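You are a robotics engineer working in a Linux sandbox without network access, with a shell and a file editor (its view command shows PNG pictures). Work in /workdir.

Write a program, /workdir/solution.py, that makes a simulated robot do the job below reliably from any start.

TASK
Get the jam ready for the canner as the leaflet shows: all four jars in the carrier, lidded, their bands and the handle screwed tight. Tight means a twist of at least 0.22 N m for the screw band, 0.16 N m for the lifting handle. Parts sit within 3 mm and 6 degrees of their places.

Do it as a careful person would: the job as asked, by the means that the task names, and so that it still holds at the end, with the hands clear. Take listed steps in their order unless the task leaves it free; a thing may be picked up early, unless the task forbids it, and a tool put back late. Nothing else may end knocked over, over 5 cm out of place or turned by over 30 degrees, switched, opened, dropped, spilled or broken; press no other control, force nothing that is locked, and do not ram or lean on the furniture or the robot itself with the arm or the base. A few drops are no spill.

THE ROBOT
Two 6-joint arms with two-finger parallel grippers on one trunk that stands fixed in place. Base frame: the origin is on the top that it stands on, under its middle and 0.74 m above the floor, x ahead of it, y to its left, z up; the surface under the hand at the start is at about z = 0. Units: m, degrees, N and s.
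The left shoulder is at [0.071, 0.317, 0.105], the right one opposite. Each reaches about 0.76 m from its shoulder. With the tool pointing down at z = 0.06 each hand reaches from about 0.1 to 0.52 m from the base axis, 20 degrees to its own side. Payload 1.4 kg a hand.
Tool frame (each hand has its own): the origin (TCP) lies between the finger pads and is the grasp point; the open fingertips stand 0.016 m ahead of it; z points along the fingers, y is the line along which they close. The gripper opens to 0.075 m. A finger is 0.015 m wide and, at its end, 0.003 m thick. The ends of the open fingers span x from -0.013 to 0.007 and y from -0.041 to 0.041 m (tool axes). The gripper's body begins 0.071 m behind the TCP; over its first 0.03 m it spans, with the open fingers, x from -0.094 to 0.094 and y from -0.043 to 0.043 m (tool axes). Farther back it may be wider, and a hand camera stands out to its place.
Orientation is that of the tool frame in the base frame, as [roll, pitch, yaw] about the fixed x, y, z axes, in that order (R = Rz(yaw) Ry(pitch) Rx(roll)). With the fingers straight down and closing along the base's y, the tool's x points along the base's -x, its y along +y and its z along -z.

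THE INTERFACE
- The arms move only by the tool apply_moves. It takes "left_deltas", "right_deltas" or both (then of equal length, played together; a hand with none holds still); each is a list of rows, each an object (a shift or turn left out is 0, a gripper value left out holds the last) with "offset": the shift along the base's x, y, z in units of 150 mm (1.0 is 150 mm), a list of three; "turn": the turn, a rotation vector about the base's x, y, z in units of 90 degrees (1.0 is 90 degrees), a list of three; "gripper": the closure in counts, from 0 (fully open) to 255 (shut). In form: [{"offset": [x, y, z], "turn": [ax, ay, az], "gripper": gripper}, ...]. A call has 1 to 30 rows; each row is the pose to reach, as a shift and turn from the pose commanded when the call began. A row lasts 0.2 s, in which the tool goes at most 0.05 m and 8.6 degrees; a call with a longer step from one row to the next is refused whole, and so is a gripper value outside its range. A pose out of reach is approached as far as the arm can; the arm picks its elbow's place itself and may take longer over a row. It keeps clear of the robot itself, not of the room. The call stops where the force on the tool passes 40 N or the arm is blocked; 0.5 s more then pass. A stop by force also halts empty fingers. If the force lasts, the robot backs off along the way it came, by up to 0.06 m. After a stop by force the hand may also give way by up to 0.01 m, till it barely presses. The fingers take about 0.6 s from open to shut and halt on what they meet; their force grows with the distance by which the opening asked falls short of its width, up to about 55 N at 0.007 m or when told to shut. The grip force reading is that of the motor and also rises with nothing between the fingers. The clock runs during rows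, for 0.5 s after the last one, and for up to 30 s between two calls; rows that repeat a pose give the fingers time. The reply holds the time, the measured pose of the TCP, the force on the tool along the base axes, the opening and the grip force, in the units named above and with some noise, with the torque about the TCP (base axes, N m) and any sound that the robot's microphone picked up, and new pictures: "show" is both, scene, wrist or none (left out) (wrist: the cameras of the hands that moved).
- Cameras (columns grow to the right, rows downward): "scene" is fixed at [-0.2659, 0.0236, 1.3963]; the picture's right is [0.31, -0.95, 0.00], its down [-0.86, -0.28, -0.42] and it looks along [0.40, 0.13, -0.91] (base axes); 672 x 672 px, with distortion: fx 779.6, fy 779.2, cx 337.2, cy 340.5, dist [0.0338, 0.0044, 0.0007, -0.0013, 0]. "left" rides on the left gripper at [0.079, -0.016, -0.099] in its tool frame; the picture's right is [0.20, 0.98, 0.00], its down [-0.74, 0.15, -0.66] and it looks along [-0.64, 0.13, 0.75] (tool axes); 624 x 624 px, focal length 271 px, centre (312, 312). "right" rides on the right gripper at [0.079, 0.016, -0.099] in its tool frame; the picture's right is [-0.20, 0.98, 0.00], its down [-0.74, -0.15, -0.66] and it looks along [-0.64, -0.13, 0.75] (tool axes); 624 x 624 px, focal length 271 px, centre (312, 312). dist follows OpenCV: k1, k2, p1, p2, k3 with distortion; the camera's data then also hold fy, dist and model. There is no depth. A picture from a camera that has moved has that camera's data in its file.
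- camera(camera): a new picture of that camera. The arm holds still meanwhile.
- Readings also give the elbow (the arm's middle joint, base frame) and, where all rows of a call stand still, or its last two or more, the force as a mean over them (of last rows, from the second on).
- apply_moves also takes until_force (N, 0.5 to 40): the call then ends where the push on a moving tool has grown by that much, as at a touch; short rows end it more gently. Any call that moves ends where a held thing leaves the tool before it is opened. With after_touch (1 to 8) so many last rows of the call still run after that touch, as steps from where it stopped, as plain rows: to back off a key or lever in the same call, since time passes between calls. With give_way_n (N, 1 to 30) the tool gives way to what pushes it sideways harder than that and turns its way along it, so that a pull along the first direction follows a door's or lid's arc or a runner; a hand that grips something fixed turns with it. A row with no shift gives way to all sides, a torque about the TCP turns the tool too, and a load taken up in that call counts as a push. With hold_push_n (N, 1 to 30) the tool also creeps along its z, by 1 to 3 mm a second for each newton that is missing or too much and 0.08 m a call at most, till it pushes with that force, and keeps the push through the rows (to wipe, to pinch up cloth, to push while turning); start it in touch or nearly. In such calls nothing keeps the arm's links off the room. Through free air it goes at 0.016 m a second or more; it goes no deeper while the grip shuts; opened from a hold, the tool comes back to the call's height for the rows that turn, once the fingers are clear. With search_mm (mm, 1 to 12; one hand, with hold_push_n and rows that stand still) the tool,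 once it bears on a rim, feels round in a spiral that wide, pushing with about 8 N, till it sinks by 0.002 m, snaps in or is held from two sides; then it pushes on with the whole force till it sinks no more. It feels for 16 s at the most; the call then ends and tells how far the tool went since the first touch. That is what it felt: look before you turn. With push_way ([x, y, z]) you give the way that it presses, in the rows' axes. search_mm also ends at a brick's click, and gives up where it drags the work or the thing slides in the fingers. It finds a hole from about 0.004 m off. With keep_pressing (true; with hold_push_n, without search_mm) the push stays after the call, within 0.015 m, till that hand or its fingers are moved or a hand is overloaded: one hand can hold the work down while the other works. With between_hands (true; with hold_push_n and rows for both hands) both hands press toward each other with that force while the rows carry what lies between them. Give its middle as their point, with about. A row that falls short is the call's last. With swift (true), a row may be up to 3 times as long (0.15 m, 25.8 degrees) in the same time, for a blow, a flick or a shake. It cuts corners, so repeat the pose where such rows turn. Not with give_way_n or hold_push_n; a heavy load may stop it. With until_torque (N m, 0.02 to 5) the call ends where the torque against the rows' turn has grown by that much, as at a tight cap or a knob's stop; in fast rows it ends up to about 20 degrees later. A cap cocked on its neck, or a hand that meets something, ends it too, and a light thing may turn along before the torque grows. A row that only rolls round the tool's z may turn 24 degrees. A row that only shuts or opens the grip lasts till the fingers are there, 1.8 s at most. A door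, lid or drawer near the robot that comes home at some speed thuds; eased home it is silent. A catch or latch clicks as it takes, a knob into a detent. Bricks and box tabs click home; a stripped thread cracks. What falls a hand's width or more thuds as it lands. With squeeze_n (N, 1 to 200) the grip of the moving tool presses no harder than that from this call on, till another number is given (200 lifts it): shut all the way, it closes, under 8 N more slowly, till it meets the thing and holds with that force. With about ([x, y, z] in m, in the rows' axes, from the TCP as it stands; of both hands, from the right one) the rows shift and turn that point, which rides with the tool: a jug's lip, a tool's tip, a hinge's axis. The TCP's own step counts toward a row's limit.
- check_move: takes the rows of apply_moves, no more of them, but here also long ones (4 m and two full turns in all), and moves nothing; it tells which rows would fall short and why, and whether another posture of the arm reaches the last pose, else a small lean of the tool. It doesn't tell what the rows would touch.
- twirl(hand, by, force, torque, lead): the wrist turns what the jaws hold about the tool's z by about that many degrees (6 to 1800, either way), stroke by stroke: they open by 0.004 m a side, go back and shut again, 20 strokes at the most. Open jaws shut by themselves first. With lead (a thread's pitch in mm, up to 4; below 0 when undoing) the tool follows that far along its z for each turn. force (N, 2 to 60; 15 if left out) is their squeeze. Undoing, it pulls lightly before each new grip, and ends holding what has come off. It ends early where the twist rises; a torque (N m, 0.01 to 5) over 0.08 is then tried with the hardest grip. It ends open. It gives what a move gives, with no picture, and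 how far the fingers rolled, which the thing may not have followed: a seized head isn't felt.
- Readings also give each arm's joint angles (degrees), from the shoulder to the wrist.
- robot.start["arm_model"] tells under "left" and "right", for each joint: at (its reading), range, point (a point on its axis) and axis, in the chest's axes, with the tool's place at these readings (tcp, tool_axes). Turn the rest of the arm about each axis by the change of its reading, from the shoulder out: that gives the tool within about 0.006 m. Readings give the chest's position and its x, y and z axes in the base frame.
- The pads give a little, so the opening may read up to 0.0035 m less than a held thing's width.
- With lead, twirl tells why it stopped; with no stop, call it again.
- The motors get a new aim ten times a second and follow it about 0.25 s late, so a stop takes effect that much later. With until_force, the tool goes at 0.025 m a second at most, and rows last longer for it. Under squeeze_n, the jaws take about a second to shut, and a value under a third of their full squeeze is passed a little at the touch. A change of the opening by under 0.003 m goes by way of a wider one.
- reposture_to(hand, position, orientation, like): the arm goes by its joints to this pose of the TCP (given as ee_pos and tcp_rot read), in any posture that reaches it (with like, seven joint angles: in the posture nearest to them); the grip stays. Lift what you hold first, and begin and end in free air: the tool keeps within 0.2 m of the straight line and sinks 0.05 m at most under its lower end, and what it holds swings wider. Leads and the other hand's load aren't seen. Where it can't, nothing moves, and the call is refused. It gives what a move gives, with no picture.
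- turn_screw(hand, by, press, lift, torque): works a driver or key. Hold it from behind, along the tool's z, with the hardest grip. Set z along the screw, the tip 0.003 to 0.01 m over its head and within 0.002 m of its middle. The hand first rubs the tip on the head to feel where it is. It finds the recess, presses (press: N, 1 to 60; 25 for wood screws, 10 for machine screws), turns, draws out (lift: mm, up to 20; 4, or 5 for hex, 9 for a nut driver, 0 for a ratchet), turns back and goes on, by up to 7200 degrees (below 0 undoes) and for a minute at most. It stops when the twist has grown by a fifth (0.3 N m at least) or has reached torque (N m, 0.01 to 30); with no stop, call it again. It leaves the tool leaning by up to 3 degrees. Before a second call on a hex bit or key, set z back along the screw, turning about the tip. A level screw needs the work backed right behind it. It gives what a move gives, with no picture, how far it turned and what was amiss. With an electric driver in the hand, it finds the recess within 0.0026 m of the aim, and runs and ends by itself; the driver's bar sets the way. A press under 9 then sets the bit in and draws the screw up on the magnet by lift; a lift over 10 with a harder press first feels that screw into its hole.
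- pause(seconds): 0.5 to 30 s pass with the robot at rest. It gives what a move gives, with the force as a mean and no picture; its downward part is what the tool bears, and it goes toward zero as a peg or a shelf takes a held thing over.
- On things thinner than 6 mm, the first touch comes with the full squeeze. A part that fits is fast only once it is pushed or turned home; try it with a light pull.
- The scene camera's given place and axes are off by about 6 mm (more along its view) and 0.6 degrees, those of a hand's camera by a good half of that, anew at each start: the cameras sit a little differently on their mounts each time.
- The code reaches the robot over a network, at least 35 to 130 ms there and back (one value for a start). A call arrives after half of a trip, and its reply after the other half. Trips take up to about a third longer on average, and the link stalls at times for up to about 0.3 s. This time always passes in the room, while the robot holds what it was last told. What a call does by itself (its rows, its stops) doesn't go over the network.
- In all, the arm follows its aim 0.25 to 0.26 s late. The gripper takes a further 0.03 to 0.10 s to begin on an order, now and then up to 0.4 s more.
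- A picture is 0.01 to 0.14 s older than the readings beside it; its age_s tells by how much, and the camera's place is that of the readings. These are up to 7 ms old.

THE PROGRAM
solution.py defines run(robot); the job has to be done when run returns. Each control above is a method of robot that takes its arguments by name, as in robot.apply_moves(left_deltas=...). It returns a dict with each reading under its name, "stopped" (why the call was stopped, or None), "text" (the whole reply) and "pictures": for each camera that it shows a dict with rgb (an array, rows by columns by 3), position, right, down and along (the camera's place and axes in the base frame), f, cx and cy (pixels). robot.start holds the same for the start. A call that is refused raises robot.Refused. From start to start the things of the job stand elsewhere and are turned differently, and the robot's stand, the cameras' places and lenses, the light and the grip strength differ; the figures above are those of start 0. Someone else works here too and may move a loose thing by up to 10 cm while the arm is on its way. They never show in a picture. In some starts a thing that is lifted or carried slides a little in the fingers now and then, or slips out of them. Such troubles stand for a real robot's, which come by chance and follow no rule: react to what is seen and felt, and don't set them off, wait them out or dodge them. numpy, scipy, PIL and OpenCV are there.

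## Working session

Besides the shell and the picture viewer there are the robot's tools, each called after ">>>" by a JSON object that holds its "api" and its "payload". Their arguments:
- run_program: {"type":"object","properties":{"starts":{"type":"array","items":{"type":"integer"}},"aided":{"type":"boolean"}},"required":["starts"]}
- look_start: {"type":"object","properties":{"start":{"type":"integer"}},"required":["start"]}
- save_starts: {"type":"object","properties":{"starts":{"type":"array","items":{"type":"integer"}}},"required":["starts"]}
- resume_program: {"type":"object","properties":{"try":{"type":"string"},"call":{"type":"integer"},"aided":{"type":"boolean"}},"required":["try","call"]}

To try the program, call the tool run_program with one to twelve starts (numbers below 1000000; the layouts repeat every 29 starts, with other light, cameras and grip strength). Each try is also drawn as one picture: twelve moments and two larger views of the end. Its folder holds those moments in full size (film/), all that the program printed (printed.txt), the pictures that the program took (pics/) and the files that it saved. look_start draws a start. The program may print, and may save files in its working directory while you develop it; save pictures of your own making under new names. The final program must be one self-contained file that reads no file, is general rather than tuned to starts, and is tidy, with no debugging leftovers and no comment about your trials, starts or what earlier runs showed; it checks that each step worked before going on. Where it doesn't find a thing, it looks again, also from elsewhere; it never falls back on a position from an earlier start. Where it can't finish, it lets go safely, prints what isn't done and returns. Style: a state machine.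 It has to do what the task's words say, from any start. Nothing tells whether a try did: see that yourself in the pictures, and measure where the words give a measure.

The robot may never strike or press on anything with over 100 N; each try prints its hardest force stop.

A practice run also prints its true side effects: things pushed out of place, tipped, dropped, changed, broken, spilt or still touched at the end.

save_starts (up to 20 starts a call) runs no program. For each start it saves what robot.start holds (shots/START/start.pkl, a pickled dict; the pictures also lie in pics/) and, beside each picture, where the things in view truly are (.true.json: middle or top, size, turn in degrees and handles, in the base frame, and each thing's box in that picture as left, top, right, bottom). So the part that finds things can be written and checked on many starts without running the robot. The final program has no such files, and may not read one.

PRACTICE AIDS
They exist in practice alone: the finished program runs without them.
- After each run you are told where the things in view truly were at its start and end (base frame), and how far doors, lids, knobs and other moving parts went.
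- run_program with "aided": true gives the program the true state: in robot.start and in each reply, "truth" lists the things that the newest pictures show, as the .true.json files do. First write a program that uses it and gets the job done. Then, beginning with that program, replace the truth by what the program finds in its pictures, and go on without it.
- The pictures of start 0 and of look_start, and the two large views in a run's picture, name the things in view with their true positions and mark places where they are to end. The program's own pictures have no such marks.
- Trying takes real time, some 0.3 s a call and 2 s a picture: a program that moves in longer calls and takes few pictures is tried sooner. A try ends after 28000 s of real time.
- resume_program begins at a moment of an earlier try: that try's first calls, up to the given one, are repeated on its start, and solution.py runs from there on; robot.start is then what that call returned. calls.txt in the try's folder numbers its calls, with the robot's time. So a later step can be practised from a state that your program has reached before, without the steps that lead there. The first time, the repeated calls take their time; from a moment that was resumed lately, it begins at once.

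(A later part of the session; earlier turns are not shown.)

```bash
cd /workdir/dev; wc -l s/*.py; cat s/a_geom.py s/a2_kinds.py
```

```text
   57 s/a2_kinds.py
  139 s/a_geom.py
  178 s/b_arm.py
  198 s/c_view.py
  210 s/d_world.py
  306 s/e_plan.py
  351 s/f_job.py
 1439 total
"""Get the jam ready for the canner: jars into the carrier, lids on, bands and handle screwed tight.

The hand cameras find the parts and, on the carrier's pattern of dots, the errors of the arms.
A state machine then fetches one part after another, places it, screws it on and checks it.
Lengths are in metres, angles in radians, forces in newtons.
"""
from collections import Counter
from dataclasses import dataclass, replace
from itertools import product

import cv2
import numpy as np
from scipy.spatial.transform import Rotation

rad, deg, norm = np.radians, np.degrees, np.linalg.norm
UP = np.array([0.0, 0.0, 1.0])
DOWN = np.diag([-1.0, 1.0, -1.0])


# ---------------------------------------------------------------- geometry (single values or arrays of them)

def about(axis, angle):
    """The rotation about the base's x (0), y (1) or z (2)."""
    i, j = (axis + 1) % 3, (axis + 2) % 3
    matrix = np.zeros(np.shape(angle) + (3, 3))
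    matrix[..., axis, axis] = 1
    matrix[..., i, i] = matrix[..., j, j] = np.cos(angle)
    matrix[..., j, i], matrix[..., i, j] = np.sin(angle), -np.sin(angle)
    return matrix


def rot(vector):
    return Rotation.from_rotvec(np.array(vector, float)).as_matrix()


def rotvec(matrix):
    return Rotation.from_matrix(matrix).as_rotvec()


def undo(matrix):
    return np.swapaxes(matrix, -1, -2)


def apply(matrix, vector):
    return (matrix @ np.asarray(vector)[..., None])[..., 0]


def vector(x, y, z):
    return np.stack(np.broadcast_arrays(x, y, z), -1).astype(float)


def at(point, z):
    return vector(point[..., 0], point[..., 1], z)


def polar(radius, angle, z=0.0):
    return vector(radius * np.cos(angle), radius * np.sin(angle), z)


def bearing(point):
    return np.arctan2(point[..., 1], point[..., 0])


def span(point):
    return np.hypot(point[..., 0], point[..., 1])


def wrap(angle):
    return (angle + np.pi) % (2 * np.pi) - np.pi


def attitude(heading, lean):
    """Tool axes with a level line of closing, the fingers leaning toward the heading."""
    return about(2, heading) @ about(1, -np.asarray(lean)) @ DOWN


def heading_and_lean(axes):
    heading = bearing(axes[..., 1]) - np.pi / 2
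    return heading, np.arctan2((axes[..., 2] * polar(1, heading)).sum(-1), -axes[..., 2, 2])


# ---------------------------------------------------------------- the arms' build

LOW, HIGH = rad([-148, -88, 2, -88, -88, -118]), rad([148, 118, 175, 88, 88, 118])
BACKLASH = rad([0.16, 0.05, 0.05, 0.05, 0.05, 0.05])
STIFFNESS = np.array([80.0, 80.0, 80.0, 10.0, 10.0, 10.0])
MOST_STRAIN = rad([8.6, 8.6, 8.6, 26, 26, 26])    # an aim farther beyond a joint's angle counts as a block
WRIST = np.array([0.044, 0.0, 0.1663])
FULL_OPENING = 0.075


def chain(base, q):
    """Shoulder, elbow, forearm's end, wrist and TCP, and the tool's axes, for joint angles q."""
    axes = about(2, q[..., 0])
    shoulder = base + axes @ [0.02, 0, 0.105]
    axes = axes @ about(1, q[..., 1])
    elbow = shoulder + axes[..., 2] * 0.264
    axes = axes @ about(1, q[..., 2] - np.pi / 2)
    forearm = elbow + axes @ [0.245, 0, 0.06]
    axes = axes @ about(1, q[..., 3] - np.pi / 2)
    wrist = forearm - axes[..., 2] * 0.074
    axes = axes @ about(0, q[..., 4]) @ about(2, q[..., 5]) @ DOWN
    return (shoulder, elbow, forearm, wrist, wrist + axes @ WRIST), axes


def forward(base, q):
    points, axes = chain(base, q)
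    return points[-1], axes


def inverse(base, position, axes):
    """Joint angles for a tool pose; not a number where it is too far."""
    wrist = position - axes @ WRIST - base
    swing = bearing(wrist)
    local = about(2, -swing) @ axes @ DOWN
    pitch = np.arctan2(local[..., 0, 2], local[..., 2, 2])
    out, up = span(wrist) - 0.02 + 0.074 * np.sin(pitch), wrist[..., 2] - 0.105 + 0.074 * np.cos(pitch)
    upper, lower = 0.264, np.hypot(0.245, 0.06)
    cosine = (out ** 2 + up ** 2 - upper ** 2 - lower ** 2) / (2 * upper * lower)
    bend = np.arccos(np.where(abs(cosine) > 1, np.nan, cosine))
    shoulder = np.arctan2(out, up) - np.arctan2(lower * np.sin(bend), upper + lower * np.cos(bend))
    elbow = bend + np.arctan2(0.06, 0.245)
    return np.stack([swing, shoulder, elbow, np.pi + pitch - shoulder - elbow,
                     np.arcsin(np.clip(-local[..., 1, 2], -1, 1)), np.arctan2(local[..., 1, 0], local[..., 1, 1])], -1)


def friction_lag(base, q, way):
    """How far each joint trails an aim that goes that way; the shoulder lifts the harder the farther the arm is out."""
    _, elbow, _, wrist, _ = chain(base, q)[0]
    lifting = max(0.75 + 3.5 * (span(wrist - base) + span(elbow - base) / 2 - 0.3), 0.4)
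    return rad([0.27, lifting if way[1] < 0 else 0.66, 0.7, 0.65, 0.63, 0.63])


def margin(q):
    """Degrees left to the nearest joint limit or to a stretched elbow."""
    left = np.minimum(np.minimum(q - LOW, HIGH - q).min(-1), (q[..., 2] - rad(22)) / 2)
    return np.nan_to_num(deg(left), nan=-99.0)


# ---------------------------------------------------------------- the things of the job

@dataclass(frozen=True)
class Thread:
    """How a part is screwed on."""
    pitch: float
    free_run: float     # the turn that ends shortly before it seats
    press: float        # while it runs freely
    firm_press: float   # for the last twist, when this press and ...
    side: float         # ... this push against the pocket's wall keep what is below from turning along
    tight: float        # how much the twist must rise over that of the free run


@dataclass(frozen=True)
class Kind:
    """A round thing. Heights count from its foot."""
    name: str
    rings: tuple            # (radius, height) of the circles that make its outline
    colour: str
    contrast: tuple         # weights of red, green and blue that set it off from what lies behind it
    backdrop: tuple = ("table",)
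    cover: float = 0        # the least share of its top that shows its colour
    grip_height: float = 0  # where the pads take it ...
    pad: float = 0          # ... and with which part, counted from the TCP toward the fingertips
    squeeze: float = 0
    weight: float = 0
    entry: float = 0        # the height of its foot on the carrier where it begins to engage ...
    rest: float = 0         # ... where it comes to rest ...
    home: float = 0         # ... and where it is at the end
    thread: Thread = None

    @property
    def radius(self):
        return max(radius for radius, _ in self.rings)

    @property
    def height(self):
        return max(height for _, height in self.rings)


CARRIER = Kind("carrier", ((0.1045, 0.0017), (0.1045, 0.0037)), "grey", (1, -0.5, -0.5))
JAR = Kind("jar", ((0.0258, 0.002), (0.0267, 0.050), (0.0225, 0.070)), "red", (1, -1, 0), ("table", "wood"),
           cover=0.35, grip_height=0.044, pad=0.004, squeeze=30, weight=1.5, entry=0.022, rest=0.005, home=0.005)
LID = Kind("lid", ((0.022, 0.0078), (0.022, 0.0142)), "white", (0.5, 0.2, 0),
           cover=0.65, grip_height=0.012, pad=0.0125, squeeze=15, entry=0.075, rest=0.0695, home=0.0695)
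BAND = Kind("band", ((0.0255, 0.0), (0.0258, 0.0195), (0.0245, 0.021)), "gold", (0.5, 0.5, -1),
            cover=0.25, grip_height=0.013, pad=0.008, squeeze=20, entry=0.0845, rest=0.0705, home=0.065,
            thread=Thread(0.004, rad(430), press=20, firm_press=28, side=21, tight=0.22))
HANDLE = Kind("handle", ((0.016, 0.1075), (0.016, 0.1205), (0.013, 0.124)), "black", (0, -0.6, 0), ("table", "wood", "red"),
              cover=0.4, grip_height=0.113, pad=0.004, squeeze=30, entry=0.026, rest=0.022, home=0.018,
              thread=Thread(0.001, rad(1380), press=10, firm_press=14, side=0, tight=0.18))
PARTS = (JAR, LID, BAND, HANDLE)
POCKET_CIRCLE, POCKET_TOP, COLLAR_HEIGHT = 0.066, 0.022, 0.0258
DOTS = np.array([polar(radius, k * np.pi / 2, 0.005) for k in range(4) for radius in (0.040, 0.056, 0.072)])
LEAFLET_WIDTH, LEAFLET_HEIGHT, LEAFLET_LEAN = 0.42, 0.27, rad(22)
```

```bash
cd /workdir/dev; cat s/b_arm.py
```

```text
class Trouble(Exception):
    """A step didn't work."""


class Belief:
    """An extended Kalman filter over the arms' errors and the places of things."""

    def __init__(self):
        self.x, self.cov = np.zeros(0), np.zeros((0, 0))

    def add(self, values, sigmas):
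        index = np.arange(len(self.x), len(self.x) + len(values))
        self.x = np.r_[self.x, values]
        self.cov = np.pad(self.cov, (0, len(values)))
        self.reset(index, values, sigmas)
        return index

    def reset(self, index, values, sigmas):
        self.x[index] = values
        self.cov[index, :] = self.cov[:, index] = 0
        self.loosen(index, sigmas)

    def loosen(self, index, sigmas):
        self.cov[index, index] += np.square(sigmas)

    def update(self, index, residual, gate=np.inf, play=0.0):
        """Fit residual(states), scaled to unit noise, unless that takes a step of over `gate` sigmas.

        With play, the states may have changed by that much since they were last fitted.
        """
        x, cov, probes = self.x, self.cov.copy(), np.vstack([np.zeros(len(self.x)), 1e-6 * np.eye(len(self.x))[index]])
        cov[index, index] += np.square(play)
        for _ in range(4):
            r = residual(x + probes)
            jac = (r[1:] - r[0]).T / 1e-6
            cross = cov[:, index] @ jac.T
            weight = np.linalg.inv(jac @ cross[index] + np.eye(len(jac)))
            pull = weight @ (jac @ (x - self.x)[index] - r[0])
            x = self.x + cross @ pull
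        if not pull @ jac @ (x - self.x)[index] <= gate ** 2:
            return False
        cov -= cross @ weight @ cross.T
        self.x, self.cov = x, (cov + cov.T) / 2
        return True


class Arm:
    """One arm: where it truly is, given its readings and their estimated errors, and how to move it."""

    def __init__(self, robot, name, belief):
        self.robot, self.name, self.belief = robot, name, belief
        self.side = 1 if name == "left" else -1
        self.base = np.array([0.06, 0.3 * self.side, 0.0])
        self.home = inverse(self.base, np.array([0.398, 0.295 * self.side, 0.12]), DOWN)
        self.q, self.slack, self.wrench = None, np.zeros(6), np.zeros(6)
        self.read(robot.start)
        self.aim, self.table_colour = self.q, np.float32([100, 139, 134])
        position, axes = forward(self.base, self.q)
        picture = robot.start["pictures"][name]
        self.mount = (axes.T @ (picture["position"] - position),
                      axes.T @ np.array([picture["right"], picture["down"], picture["along"]]).T)
        # Joint offsets, a shift of the whole arm, and the camera's shift and turn on its mount.
        self.errors = belief.add(np.zeros(15), np.r_[rad([0.6, 0.6, 0.8, 2.5, 2.5, 4]), [0.003] * 6, rad([0.35] * 3)])
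        # What these leave unexplained in the newest picture: a shift and a turn of the hand.
        self.jitter = belief.add(np.zeros(6), np.zeros(6))

    def read(self, reply):
        self.reading = {"position": reply[self.name + "_ee_pos"], "orientation": reply[self.name + "_tcp_rot"],
                        "like": reply[self.name + "_joint angles"]}
        axes = Rotation.from_euler("xyz", self.reading["orientation"], degrees=True).as_matrix()
        q = inverse(self.base, np.array(self.reading["position"]), axes)
        if self.q is not None:
            self.slack = np.clip(self.slack - (q - self.q) / 2, -BACKLASH, BACKLASH)
        self.q = q
        self.width = reply[self.name + "_grip_width"]
        self.force, self.moment = np.array(reply[self.name + "_ft_force"]), np.array(reply[self.name + "_moment"])
        return reply

    def shift(self, errors):
        return errors[..., 6:9] + forward(self.base, self.home)[0] - forward(self.base, self.home + errors[..., :6])[0]

    def pose(self, q=None, x=None):
        errors = (self.belief.x if x is None else x)[..., self.errors]
        position, axes = forward(self.base, (self.q + self.slack if q is None else q) + errors[..., :6])
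        return position + self.shift(errors), axes

    def joints(self, position, axes):
        errors = self.belief.x[self.errors]
        return inverse(self.base, position - self.shift(errors), axes) - errors[:6]

    def jacobian(self, q):
        position, axes = self.pose(q[..., None, :] + 1e-5 * np.vstack([np.zeros(6), np.eye(6)]))
        turns = (axes @ undo(axes[..., :1, :, :]))[..., [2, 0, 1], [1, 2, 0]]
        return undo(np.concatenate([position - position[..., :1, :], turns], -1)[..., 1:, :]) / 1e-5

    def strain(self, q, wrench):
        """How far beyond q the soft joints must aim for the tool to exert that force and torque."""
        return apply(undo(self.jacobian(q)), wrench) / STIFFNESS if wrench.any() else np.zeros(6)

    def neutral(self):
        """The aim that keeps up the wrench and urges no joint on."""
        return self.q + self.strain(self.q, self.wrench)

    def play(self, aims, show="none", gripper=None, **options):
        """Send joint aims as rows of tool poses."""
        aims = np.clip(aims, LOW, HIGH)
        for first in range(0, len(aims), 22):
            part, (start, axes) = aims[first:first + 22], forward(self.base, self.aim)
            rows = [{"offset": ((p - start) / 0.15).tolist(), "turn": (rotvec(turn @ axes.T) / rad(90)).tolist()}
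                    for p, turn in zip(*forward(self.base, part))]
            if gripper is not None:
                rows[-1]["gripper"] = gripper
            reply = self.read(self.robot.apply_moves(**{self.name + "_deltas": rows}, **options,
                                                     show=show if first + 22 >= len(aims) else "none"))
            self.aim = part[-1]
            if reply["stopped"] or "out of reach" in reply["text"]:
                self.relax()
                raise Trouble(f"the {self.name} arm was stopped: {reply['stopped'] or 'out of reach'}")
        return reply

    def relax(self):
        """Make the pose that the arm is in its aim."""
        self.aim, self.wrench = self.q, np.zeros(6)
        self.read(self.robot.reposture_to(hand=self.name, **self.reading))

    def follow(self, path, wrench=None, hold=2, **options):
        """Go along joint angles, leading each joint by its friction and blending over to a new wrench."""
        if margin(path).min() < -1:
            raise Trouble(f"out of the {self.name} arm's reach")
        wrench = self.wrench if wrench is None else np.asarray(wrench, float)
        lead = self.aim - self.neutral()
        way = np.clip(lead / friction_lag(self.base, self.q, lead), -1, 1)
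        aims, last = [self.aim], self.q + self.slack
        for q, part in zip(path, np.arange(1, len(path) + 1) / len(path)):
            moved = abs(q - last) > rad(0.12)
            way, last = np.where(moved, np.sign(q - last), way), np.where(moved, q, last)
            aim = q + self.strain(q, self.wrench + part * (wrench - self.wrench))
            aim += way * (friction_lag(self.base, q, way) + BACKLASH)
            positions, axes = forward(self.base, np.array([aims[-1], aim]))
            count = int(max(norm(positions[1] - positions[0]) / 0.045, norm(rotvec(axes[1] @ axes[0].T)) / rad(7.8))) + 1
            aims.extend(np.linspace(aims[-1], aim, count + 1)[1:])
        self.wrench = wrench
        return self.play(aims[1:] + aims[-1:] * hold, **options)

    def line(self, position, axes, step=0.015, rows=1, **options):
        start, turn = self.pose()
        twist = rotvec(axes @ turn.T)
        count = max(int(max(norm(position - start) / step, norm(twist) / rad(6))) + 1, rows)
        parts = np.arange(1, count + 1)[:, None] / count
        return self.follow(self.joints(start + parts * (position - start), rot(parts * twist) @ turn), **options)

    def settle(self, position, axes, within):
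        """Nudge as few joints as will do till the tool is at this pose; sticking ones get a harder nudge."""
        extra = rad([0.19, 0.2, 0.1, 0.05, 0.02, 0.02])
        scale = 1 / np.r_[within, rad([1.0, 1.0, 4.0])]
        for _ in range(6):
            now, turn = self.pose()
            error = np.r_[position - now, rotvec(axes @ turn.T)] * scale
            if (abs(error) < [1, 1, 1, 1.5, 1.5, 1.5]).all():
                return
            before, jac = self.q, self.jacobian(self.q) * scale[:, None]
            scatter = ((jac * rad([0.15, 0.3, 0.35, 0.2, 0.13, 0.15])) ** 2).sum(0)
            choices = np.array(list(product((False, True), repeat=6))[1:])
            steps = np.linalg.pinv(jac * choices[:, None]) @ error
            best = (((steps @ jac.T - error) ** 2).sum(1) + choices @ scatter).argmin()
            chosen, step = choices[best], steps[best] * choices[best]
            goal = self.neutral() + chosen * self.slack + step
            nudge = goal + np.sign(step) * (friction_lag(self.base, self.q, step) + extra)
            self.play([self.aim + part * (nudge - self.aim) for part in (0.5, 0.8, 1, 1, 1, 1)] + [goal])
            extra = extra + rad(0.2) * (abs(self.q - before) < 0.3 * abs(step))

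    def open(self, width=FULL_OPENING):
        self.play([self.aim], gripper=round(255 * (1 - width / FULL_OPENING)))

    def shut(self, squeeze):
        self.play([self.neutral()] * 2, gripper=255, squeeze_n=squeeze)
```

```bash
cd /workdir/dev; cat s/c_view.py
```

```text
# ---------------------------------------------------------------- seeing

CELL = 0.004
GRID = vector(*np.meshgrid(np.arange(-0.04, 0.8, CELL), np.arange(-0.9, 0.9, CELL), indexing="ij"), 0)
SIDES = polar(1, np.arange(48) * np.pi / 24)[:, :2]
EDGE_SPREAD = 0.35


def finger_corners(width, side):
    """The corners of one finger, in tool axes."""
    return np.array([[x, side * (width / 2 + y), z] for x, z, thickness in
                     ((0.007, 0.016, 0.004), (-0.009, 0.016, 0.004), (0.008, -0.071, 0.025), (-0.094, -0.071, 0.012))
                     for y in (0, thickness)])


def smooth(cells, size):
    return cv2.GaussianBlur(cells, (0, 0), size / CELL)


@dataclass
class Marks:
    """Points of a thing, and for each a line in the picture on which it was seen."""
    points: np.ndarray
    normals: np.ndarray
    offsets: np.ndarray
    noise: float
    on_outline: bool


class View:
    """One picture of a hand camera, with its colours taken against that of the table."""

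    def __init__(self, arm, picture):
        self.arm, self.q = arm, arm.q + arm.slack
        arm.belief.reset(arm.jitter, np.zeros(6), [0.0004] * 3 + [0.0015] * 3)
        self.focal, self.centre = picture["f"], np.array([picture["cx"], picture["cy"]]) - 0.5
        rgb = cv2.GaussianBlur(picture["rgb"].astype(np.float32), (0, 0), 0.7) + 4
        red, green, blue = rgb[::4, ::4].reshape(-1, 3).T
        teal = (green > 1.2 * red) & (blue > 1.15 * red) & (green > 60)
        if teal.mean() > 0.03:
            arm.table_colour = np.array([np.median(channel[teal]) for channel in (red, green, blue)], np.float32)
        self.rgb = rgb / arm.table_colour * np.float32([0.72, 1, 0.98])
        self.clear = self.past_the_hand()
        red, bright, blue = np.moveaxis(np.log(rgb / arm.table_colour), -1, 0)
        red, blue = red - bright, blue - bright
        grey = (red > 0.2) & (red < 0.47) & (abs(blue) < 0.17)
        colours = {"table": (red < 0.19) & (abs(blue) < 0.1) & (bright > -0.9), "red": (red > 0.47) & (blue > -0.22),
                   "gold": (red < 0.55) & (blue < -0.15), "wood": (red > 0.5) & (blue < -0.22),
                   "grey": grey & (bright > -0.6), "white": grey & (bright > 0.1),
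                   "black": (red > 0.08) & (red < 0.5) & (abs(blue) < 0.2) & (bright < -0.3)}
        self.colours = {name: np.float32(mask) * self.clear for name, mask in colours.items()}

    def past_the_hand(self):
        """The pixels that the hand doesn't hide."""
        clear = np.zeros(self.rgb.shape[:2], np.uint8)
        body = self.project(np.array([[0.008, 0.0, -0.064]]), self.arm.mount)[0, 1]
        clear[2:int(body), 2:-2] = 1
        for side in (1, -1):
            hull = cv2.convexHull(np.int32(self.project(finger_corners(self.arm.width, side), self.arm.mount)))
            cv2.fillConvexPoly(clear, hull, 0)
            cv2.polylines(clear, [hull], True, 0, 12)
        return np.float32(clear)

    def tool(self, x):
        position, axes = self.arm.pose(self.q, x)
        return position + x[..., self.arm.jitter[:3]], rot(x[..., self.arm.jitter[3:]]) @ axes

    def camera(self, x=None):
        x = self.arm.belief.x if x is None else x
        (position, axes), errors, (offset, turn) = self.tool(x), x[..., self.arm.errors], self.arm.mount
        return position + apply(axes, offset + errors[..., 9:12]), axes @ rot(errors[..., 12:15]) @ turn

    def project(self, points, camera=None):
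        origin, axes = camera or self.camera()
        local = (points - origin[..., None, :]) @ axes
        return local[..., :2] / np.maximum(local[..., 2:], 1e-3) * self.focal + self.centre

    @staticmethod
    def sample(image, pixels):
        return cv2.remap(image, np.float32(np.clip(pixels, -9, 9999)), None, cv2.INTER_LINEAR)

    def from_above(self, image, height):
        """An image laid out over GRID, as if all that it shows were at that height."""
        return self.sample(image, self.project(GRID + UP * height))

    def share(self, image, point, radius):
        """The mean of an image over a level disc."""
        disc = point + polar(radius * np.sqrt([[0.1], [0.3], [0.5], [0.7], [0.9]]), np.arange(12) * np.pi / 6)
        return self.sample(image, self.project(disc)).mean()

    def hints(self, kind):
        """Places on the table where the picture has a patch of this kind's colour and size."""
        mask = np.uint8(self.colours[kind.colour])
        cv2.drawContours(mask, cv2.findContours(mask, cv2.RETR_EXTERNAL, cv2.CHAIN_APPROX_SIMPLE)[0], -1, 1, cv2.FILLED)
        cells = np.mean([self.from_above(np.float32(mask), height) for _, height in kind.rings], 0)
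        middle = smooth(cells, 0.55 * kind.radius)
        score = middle - smooth(cells, 1.3 * kind.radius)
        peaks = (score == cv2.dilate(score, np.ones((9, 9)))) & (middle > 0.3) & (score > 0.1)
        return GRID[peaks][np.argsort(-score[peaks])]

    def trace(self, kind, foot, axes=np.eye(3), reach=0.3):
        """Follow the outline of a thing that is about there.

        Gives its marks and the share of the whole outline that was seen against its backdrop, or None.
        """
        rings = np.vstack([polar(radius, np.arange(96) * np.pi / 48, height) for radius, height in kind.rings])
        pixels = self.project(foot + rings @ axes.T)
        outermost = (pixels @ SIDES.T).argmax(0)
        points, pixels = rings[outermost], pixels[outermost]
        size = np.ptp(pixels, axis=0).min() / 2
        if not 5 < size < 260:
            return None
        channel = self.rgb @ np.float32(kind.contrast)
        shape = np.c_[SIDES, np.ones(len(SIDES))]
        for steps in (int(np.clip(reach * size, 4, 14)), 3):
            along = np.arange(-2 * steps - 4, 2 * steps + 5)
            rays = pixels[:, None] + along[:, None] * SIDES[:, None]
            values = self.sample(channel, rays)
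            drop = (np.roll(values, 1, 1) - np.roll(values, -1, 1)) * (self.sample(self.clear, rays) > 0.99)
            drop[:, [0, -1]] = 0
            moves = np.array(list(product(range(-steps, steps + 1), range(-steps, steps + 1),
                                          range(-steps // 2, steps // 2 + 1))))
            columns = np.int32(np.round(moves @ shape.T)) - along[0]
            move = moves[np.clip(drop, 0, 0.2)[np.arange(len(SIDES)), columns].sum(1).argmax()]
            ways = shape @ move
            pixels = pixels + move[:2] + move[2] * SIDES
        peak = np.where(abs(along - ways[:, None]) < 2.2, drop, -1).argmax(1).clip(1, len(along) - 2)
        before, top, after = (drop[np.arange(len(SIDES)), peak + k] for k in (-1, 0, 1))
        found = (top > 0.05) & (top >= np.maximum(before, after)) & (before != 0) & (after != 0)
        gaps = along[peak] + (after - before) / np.maximum(2 * (2 * top - before - after), 1e-6) - ways
        shape = np.c_[shape, SIDES[:, 0] * SIDES[:, 1], SIDES[:, 0] ** 2 - SIDES[:, 1] ** 2]
        for limit in (1.2, 0.8):
            if found.sum() < 12:
                return None
            found &= abs(gaps - shape @ np.linalg.lstsq(shape[found], gaps[found], rcond=0.05)[0]) < limit
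        pixels = pixels + gaps[:, None] * SIDES
        behind = sum(self.sample(self.colours[name], (pixels + 4 * SIDES)[None])[0] for name in kind.backdrop)
        return Marks(points[found], SIDES[found], (pixels * SIDES).sum(1)[found], 0.7, True), (found & (behind > 0.5)).mean()

    def collar(self, foot, axes):
        """The mark of the bright collar between socket and shaft, of a handle that is about there; or None."""
        middle, facing = foot + axes[:, 2] * COLLAR_HEIGHT, bearing(axes.T @ (self.camera()[0] - foot))
        shifts = np.array(list(product(np.arange(-16, 16.1, 0.5), repeat=2)))

        def steps(*sides):
            first, second = (self.sample(self.rgb[..., 0], self.project(middle + side.reshape(-1, 3) @ axes.T) + shifts[:, None])
                             for side in sides)
            return np.tanh(4 * np.log((first + 0.01) / (second + 0.01)))

        arc, flanks = facing + rad(np.arange(-60, 61, 15)), facing + rad([[-90], [90]])
        rims = np.minimum(steps(polar(0.0063, arc, 0), polar(0.007, arc, -0.0025)).mean(1),
                          steps(polar(0.0047, arc, 0.0013), polar(0.0035, arc, 0.0035)).mean(1))
        radii, heights = np.repeat([0.007, 0.004], 6), np.r_[np.linspace(-0.014, -0.002, 6), np.linspace(0.008, 0.028, 6)]
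        scores = rims + 2 * abs(steps(polar(radii - 0.0006, flanks, heights), polar(radii + 0.0006, flanks, heights))).mean(1)
        if rims[scores.argmax()] < 0.25:
            return None
        return Marks(np.tile(UP * COLLAR_HEIGHT, (2, 1)), np.eye(2), self.project(middle[None])[0] + shifts[scores.argmax()], 0.6, False)

    def misses(self, marks, foot, axes, camera, spread):
        """How far the marks of a thing at this pose lie off their lines; its outline seems wider by `spread` pixels."""
        pixels = self.project(foot[..., None, :] + marks.points @ undo(axes), camera)
        return ((pixels * marks.normals).sum(-1) + spread * marks.on_outline - marks.offsets) / marks.noise

    def measure(self, kind, foot):
        """How far a thing is shifted and tilted from standing at that place, or None if it isn't seen."""
        traced = self.trace(kind, foot)
        if traced is None or len(traced[0].points) < 20:
            return None
        fit, camera, middle = Belief(), self.camera(), UP * kind.grip_height
        index = fit.add(np.zeros(7), np.r_[[0.005] * 3, rad([5, 5, 0]), EDGE_SPREAD])
        fit.update(index, lambda x: self.misses(traced[0], foot + middle + x[:, :3] - rot(x[:, 3:6]) @ middle,
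                                                rot(x[:, 3:6]), camera, x[:, 6:]))
        return fit.x[:3], norm(fit.x[3:5])

    def crooked(self, kind, foot):
        measured = self.measure(kind, foot)
        return measured is not None and (norm(measured[0]) > 0.004 or measured[1] > rad(6))

    def shows(self, kind, foot):
        """Whether the colour of this kind is where a thing standing there would have it."""
        return self.share(self.colours[kind.colour], foot + UP * kind.grip_height, kind.radius) > kind.cover

    def spots(self):
        """The middles of small dark spots."""
        grey = self.rgb.mean(2)
        dark = 1 - grey / cv2.morphologyEx(grey, cv2.MORPH_CLOSE, cv2.getStructuringElement(cv2.MORPH_ELLIPSE, (23, 23)))
        _, labels, stats, _ = cv2.connectedComponentsWithStats(np.uint8((dark > 0.3) * self.clear))
        middles = []
        for label, (x, y, width, height, area) in enumerate(stats):
            if 4 < area < 300 and area > 0.55 * width * height and max(width, height) < 2.5 * min(width, height):
                box = np.s_[y - 2:y + height + 2, x - 2:x + width + 2]
                spot = np.uint8(labels[box] == label)
                weights = np.clip(dark[box] / (dark[box] * spot).max() - 0.2, 0, 0.6) * cv2.dilate(spot, np.ones((3, 3)))
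                sums = cv2.moments(weights)
                middles.append((sums["m10"] / sums["m00"] + x - 2, sums["m01"] / sums["m00"] + y - 2))
        return np.array(middles).reshape(-1, 2)
```

```bash
cd /workdir/dev; cat s/d_world.py
```

```text
# ---------------------------------------------------------------- what stands where

CREEP = np.array([0.002, 0.002, rad(1.5)])    # how far the carrier may shift and turn under the work
ARM_PLAY = np.r_[rad([0.05, 0.1, 0.1, 0.2, 0.2, 0.2]), [0.0015] * 3, np.zeros(6)]


@dataclass(eq=False)
class Thing:
    """A loose part that stands at this level."""
    kind: Kind
    index: np.ndarray
    level: float = 0.0
    clearest: float = 0.0
    seen_in: View = None


class World:
    """The map of the table, kept up to date from the pictures."""

    def __init__(self, robot):
        self.belief = Belief()
        self.arms = [Arm(robot, name, self.belief) for name in ("left", "right")]
        self.carrier = self.belief.add(np.zeros(3), [1.0, 1.0, 1.0])   # x, y and turn
        self.grip = self.belief.add(np.zeros(6), np.zeros(6))          # the held part's place and turn in the hand
        self.spread = self.belief.add([0.0], [0.0])
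        self.carrier_seen_in = self.held = self.leaflet = None
        self.attuned = set()    # the arms that have seen the carrier's dots
        self.loose, self.seated = [], {kind: set() for kind in PARTS}
        self.bare, self.paper = np.zeros(GRID.shape[:2], bool), np.zeros(GRID.shape[:2], bool)

    def foot(self, thing):
        return at(self.belief.x[thing.index], thing.level)

    def centre(self):
        return at(self.belief.x[self.carrier], 0)

    def seat(self, kind, number):
        """The point on the table under a part's place on the carrier."""
        turn = self.belief.x[self.carrier[2]] + (2 * number + 1) * np.pi / 4
        return self.centre() + polar(0 if kind is HANDLE else POCKET_CIRCLE, turn)

    def empty_seats(self, kind):
        return [number for number in range(1 if kind is HANDLE else 4) if number not in self.seated[kind]]

    def missing(self):
        """How many parts are neither seated nor known on the table."""
        return sum(max(len(self.empty_seats(kind)) - len(self.parts(kind)), 0) for kind in PARTS)

    def parts(self, kind):
        return [thing for thing in self.loose if thing.kind is kind]

    def forget(self, thing):
        self.loose = [other for other in self.loose if other is not thing]

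    def fit(self, view, marks, index, pose, play=None):
        """Take in the marks of a thing whose pose(states) rests on the states at index.

        With play they are beyond doubt: if they don't fit, the thing has crept by that much or the arm is a little off.
        """
        def residual(x):
            return view.misses(marks, *pose(x), view.camera(x), x[:, self.spread])

        self.belief.reset(self.spread, 0.0, EDGE_SPREAD)
        index = np.r_[view.arm.errors, view.arm.jitter, self.spread, index]
        return (self.belief.update(index, residual, gate=5) or play is not None
                and self.belief.update(index, residual, gate=4, play=np.r_[ARM_PLAY, np.zeros(6), EDGE_SPREAD, play]))

    def fit_standing(self, view, marks, index, play=None):
        return self.fit(view, marks, index, lambda x: (at(x[:, index], 0), np.eye(3)), play)

    def find_carrier(self, view):
        """By its dots if this arm has found them there before; else by its outline first."""
        spots = view.spots()
        if view.arm in self.attuned and self.fit_dots(view, self.match_dots(view, spots, np.zeros(1), 14)[0], 3):
            return
        known = [self.centre()] if self.carrier_seen_in else []
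        traces = [(*traced, foot) for foot in known + list(view.hints(CARRIER)) if (traced := view.trace(CARRIER, foot))]
        if not traces:
            return
        marks, share, foot = max(traces, key=lambda trace: trace[1])
        if not (known and share > 0.25 and self.fit_standing(view, marks, self.carrier[:2], CREEP[:2] if share > 0.5 else None)):
            if share < 0.5:
                return
            self.belief.reset(self.carrier, np.r_[foot[:2], self.belief.x[self.carrier[2]]], [0.05, 0.05, 1.0])
            self.fit_standing(view, marks, self.carrier[:2])
            self.attuned.clear()
        self.carrier_seen_in = view
        marks, change = self.match_dots(view, spots, rad(np.arange(-45, 45, 0.5)), 3)
        if len(marks.points) >= 2 * 5:
            if not self.attuned:
                self.belief.reset(self.carrier[2:], self.belief.x[self.carrier[2]] + change, rad(30))
            self.fit_dots(view, marks, 5)

    def match_dots(self, view, spots, changes, reach):
        """Lay the pattern over the spots, turned by one of the changes and shifted by up to `reach` pixels."""
        pattern = self.centre() + DOTS @ undo(about(2, self.belief.x[self.carrier[2]] + changes))
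        ways = np.vstack([spots, [-99, -99]]) - view.project(pattern)[:, :, None]
        trials = np.vstack([np.argwhere(norm(ways, axis=-1) < reach), [0, 0, -1]])
        gaps = norm(ways[trials[:, 0]] - ways[tuple(trials.T)][:, None, None], axis=-1)[..., :-1]
        best = (np.clip(1 - gaps.min(-1, initial=9) / 4, 0, 1).sum(1) - norm(ways[tuple(trials.T)], axis=1) / 30).argmax()
        dots, matches = np.nonzero(gaps[best] < 3)
        return (Marks(np.repeat(DOTS[dots], 2, 0), np.tile(np.eye(2), (len(dots), 1)), spots[matches].ravel(), 0.3, False),
                changes[trials[best, 0]])

    def fit_dots(self, view, marks, fewest):
        def pose(x):
            return at(x[:, self.carrier], 0), about(2, x[:, self.carrier[2]])

        count = len(marks.points) // 2
        if count < fewest or not self.fit(view, marks, self.carrier, pose, CREEP if count >= 5 else None):
            return False
        self.attuned.add(view.arm)
        self.carrier_seen_in = view
        return True

    def find_parts(self, view, kind):
        known, taken = self.parts(kind), []
        places = [foot for foot in [*map(self.foot, known), *view.hints(kind)]
                  if norm(foot - view.camera()[0]) < 0.5 and span(foot - self.centre()) > CARRIER.radius
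                  and min(span(foot), *(span(foot - arm.base) for arm in self.arms)) > 0.07]
        traces = [(*traced, foot) for foot in places if (traced := view.trace(kind, foot))]
        for marks, share, foot in sorted(traces, key=lambda trace: -trace[1]):
            if share < 0.42 or any(span(foot - other) < 0.055 for other in taken):
                continue
            taken.append(foot)
            marks.noise += 12 * (1 - share) ** 2
            thing = next((thing for thing in known if span(self.foot(thing) - foot) < 0.055), None)
            if thing is None or not self.fit_standing(view, marks, thing.index):
                index = self.belief.add(foot[:2], [0.03, 0.03]) if share > (0.7 if thing else 0.55) else None
                if index is None or not self.fit_standing(view, marks, index, np.zeros(2) if thing else None):
                    continue
                if thing is None:
                    thing = Thing(kind, index)
                    self.loose.append(thing)
                thing.index = index
            if kind is HANDLE and (collar := view.collar(self.foot(thing), np.eye(3))):
                self.fit_standing(view, collar, thing.index)
            thing.clearest, thing.seen_in = max(thing.clearest, share), view

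    def map_table(self, view):
        """Note the parts in view, drop those whose place is seen empty, and note where the table is bare."""
        for kind in PARTS:
            self.find_parts(view, kind)
        origin, table = view.camera()[0], view.colours["table"]
        self.loose = [thing for thing in self.loose if thing.seen_in is view or norm(self.foot(thing) - origin) > 0.45
                      or view.share(table, self.foot(thing) + UP * thing.kind.grip_height, 0.7 * thing.kind.radius) < 0.8]
        near = norm(GRID - origin, axis=-1) < 0.55
        self.bare |= near & (view.from_above(table, 0) > 0.9)
        self.paper |= near & (view.from_above(view.colours["grey"], 0) > 0.9)

    def find_leaflet(self):
        """Fit the leaflet's lower edge: paper behind it, bare table before it and at both ends."""
        signs = np.float32(self.paper & ~self.bare) - self.bare
        offsets = CELL * vector(*np.meshgrid(np.arange(-30, 31), np.arange(-66, 67), indexing="ij"), 0)
        best = 0.3
        for turn in rad(np.arange(-25, 26, 2.5)):
            depth, along, _ = np.moveaxis(offsets @ about(2, turn), -1, 0)
            strip = (abs(depth) < 0.025) & (abs(along) < LEAFLET_WIDTH / 2 + 0.04)
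            pattern = np.float32(strip * np.where((depth > 0) & (abs(along) < LEAFLET_WIDTH / 2), 1, -1))
            score = cv2.filter2D(signs, -1, pattern, borderType=cv2.BORDER_CONSTANT) / strip.sum() * (GRID[..., 0] > 0.35)
            if score.max() > best:
                best, self.leaflet = score.max(), (GRID.reshape(-1, 3)[score.argmax()], turn)

    def take(self, arm, thing):
        """The arm's jaws have closed on this part."""
        position, axes = arm.pose()
        point = axes.T @ (self.foot(thing) + UP * thing.kind.grip_height - position) * [1, 0, 1]
        self.hold(thing.kind, point, heading_and_lean(axes)[1])
        self.forget(thing)

    def hold(self, kind, point, lean):
        """A part is upright between jaws of that lean, with its gripped middle at this point in tool axes."""
        self.belief.reset(self.grip, np.r_[point, 0, lean, 0], np.r_[0.0012, 0.0003, 0.0012, rad([0.6, 0.6, 0])])
        self.held = kind

    def in_hand(self, x=None):
        """The held part's foot and axes in the tool's frame."""
        grip = (self.belief.x if x is None else x)[..., self.grip]
        axes = about(0, grip[..., 3]) @ DOWN @ about(1, grip[..., 4])
        return grip[..., :3] - axes[..., 2] * self.held.grip_height, axes

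    def carried(self, position, axes, x=None):
        foot, turn = self.in_hand(x)
        return position + apply(axes, foot), axes @ turn

    def find_held(self, view):
        """See how the held part sits in the hand; if not as thought, it has slid."""
        def pose(x):
            return self.carried(*view.tool(x), x)

        for slide, reach in ((0.0004, 0.1), (0.005, 0.35)):
            self.belief.loosen(self.grip, [slide, 0, slide, 0, 15 * slide, 0])
            traced = view.trace(self.held, *pose(self.belief.x), reach)
            found = bool(traced) and len(traced[0].points) >= 12 and self.fit(view, traced[0], self.grip, pose)
            if self.held is HANDLE:
                collar = view.collar(*pose(self.belief.x))
                found = bool(collar) and self.fit(view, collar, self.grip, pose)
            if found:
                return True
        return False

    def posts(self, but=None):
        """What stands about, save at one place, as upright cylinders: x, y, radius and height."""
        posts = [(*self.foot(thing)[:2], thing.kind.radius, thing.kind.height) for thing in self.loose]
        posts += [(*self.seat(kind, number)[:2], kind.radius, kind.home + kind.height)
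                  for kind in PARTS for number in self.seated[kind]]
        posts = [post for post in posts if but is None or span(np.array(post[:2]) - but[:2]) > 0.01]
        return np.array(posts + [(0, 0, 0.065, 1), (*self.centre()[:2], CARRIER.radius, POCKET_TOP)])
```

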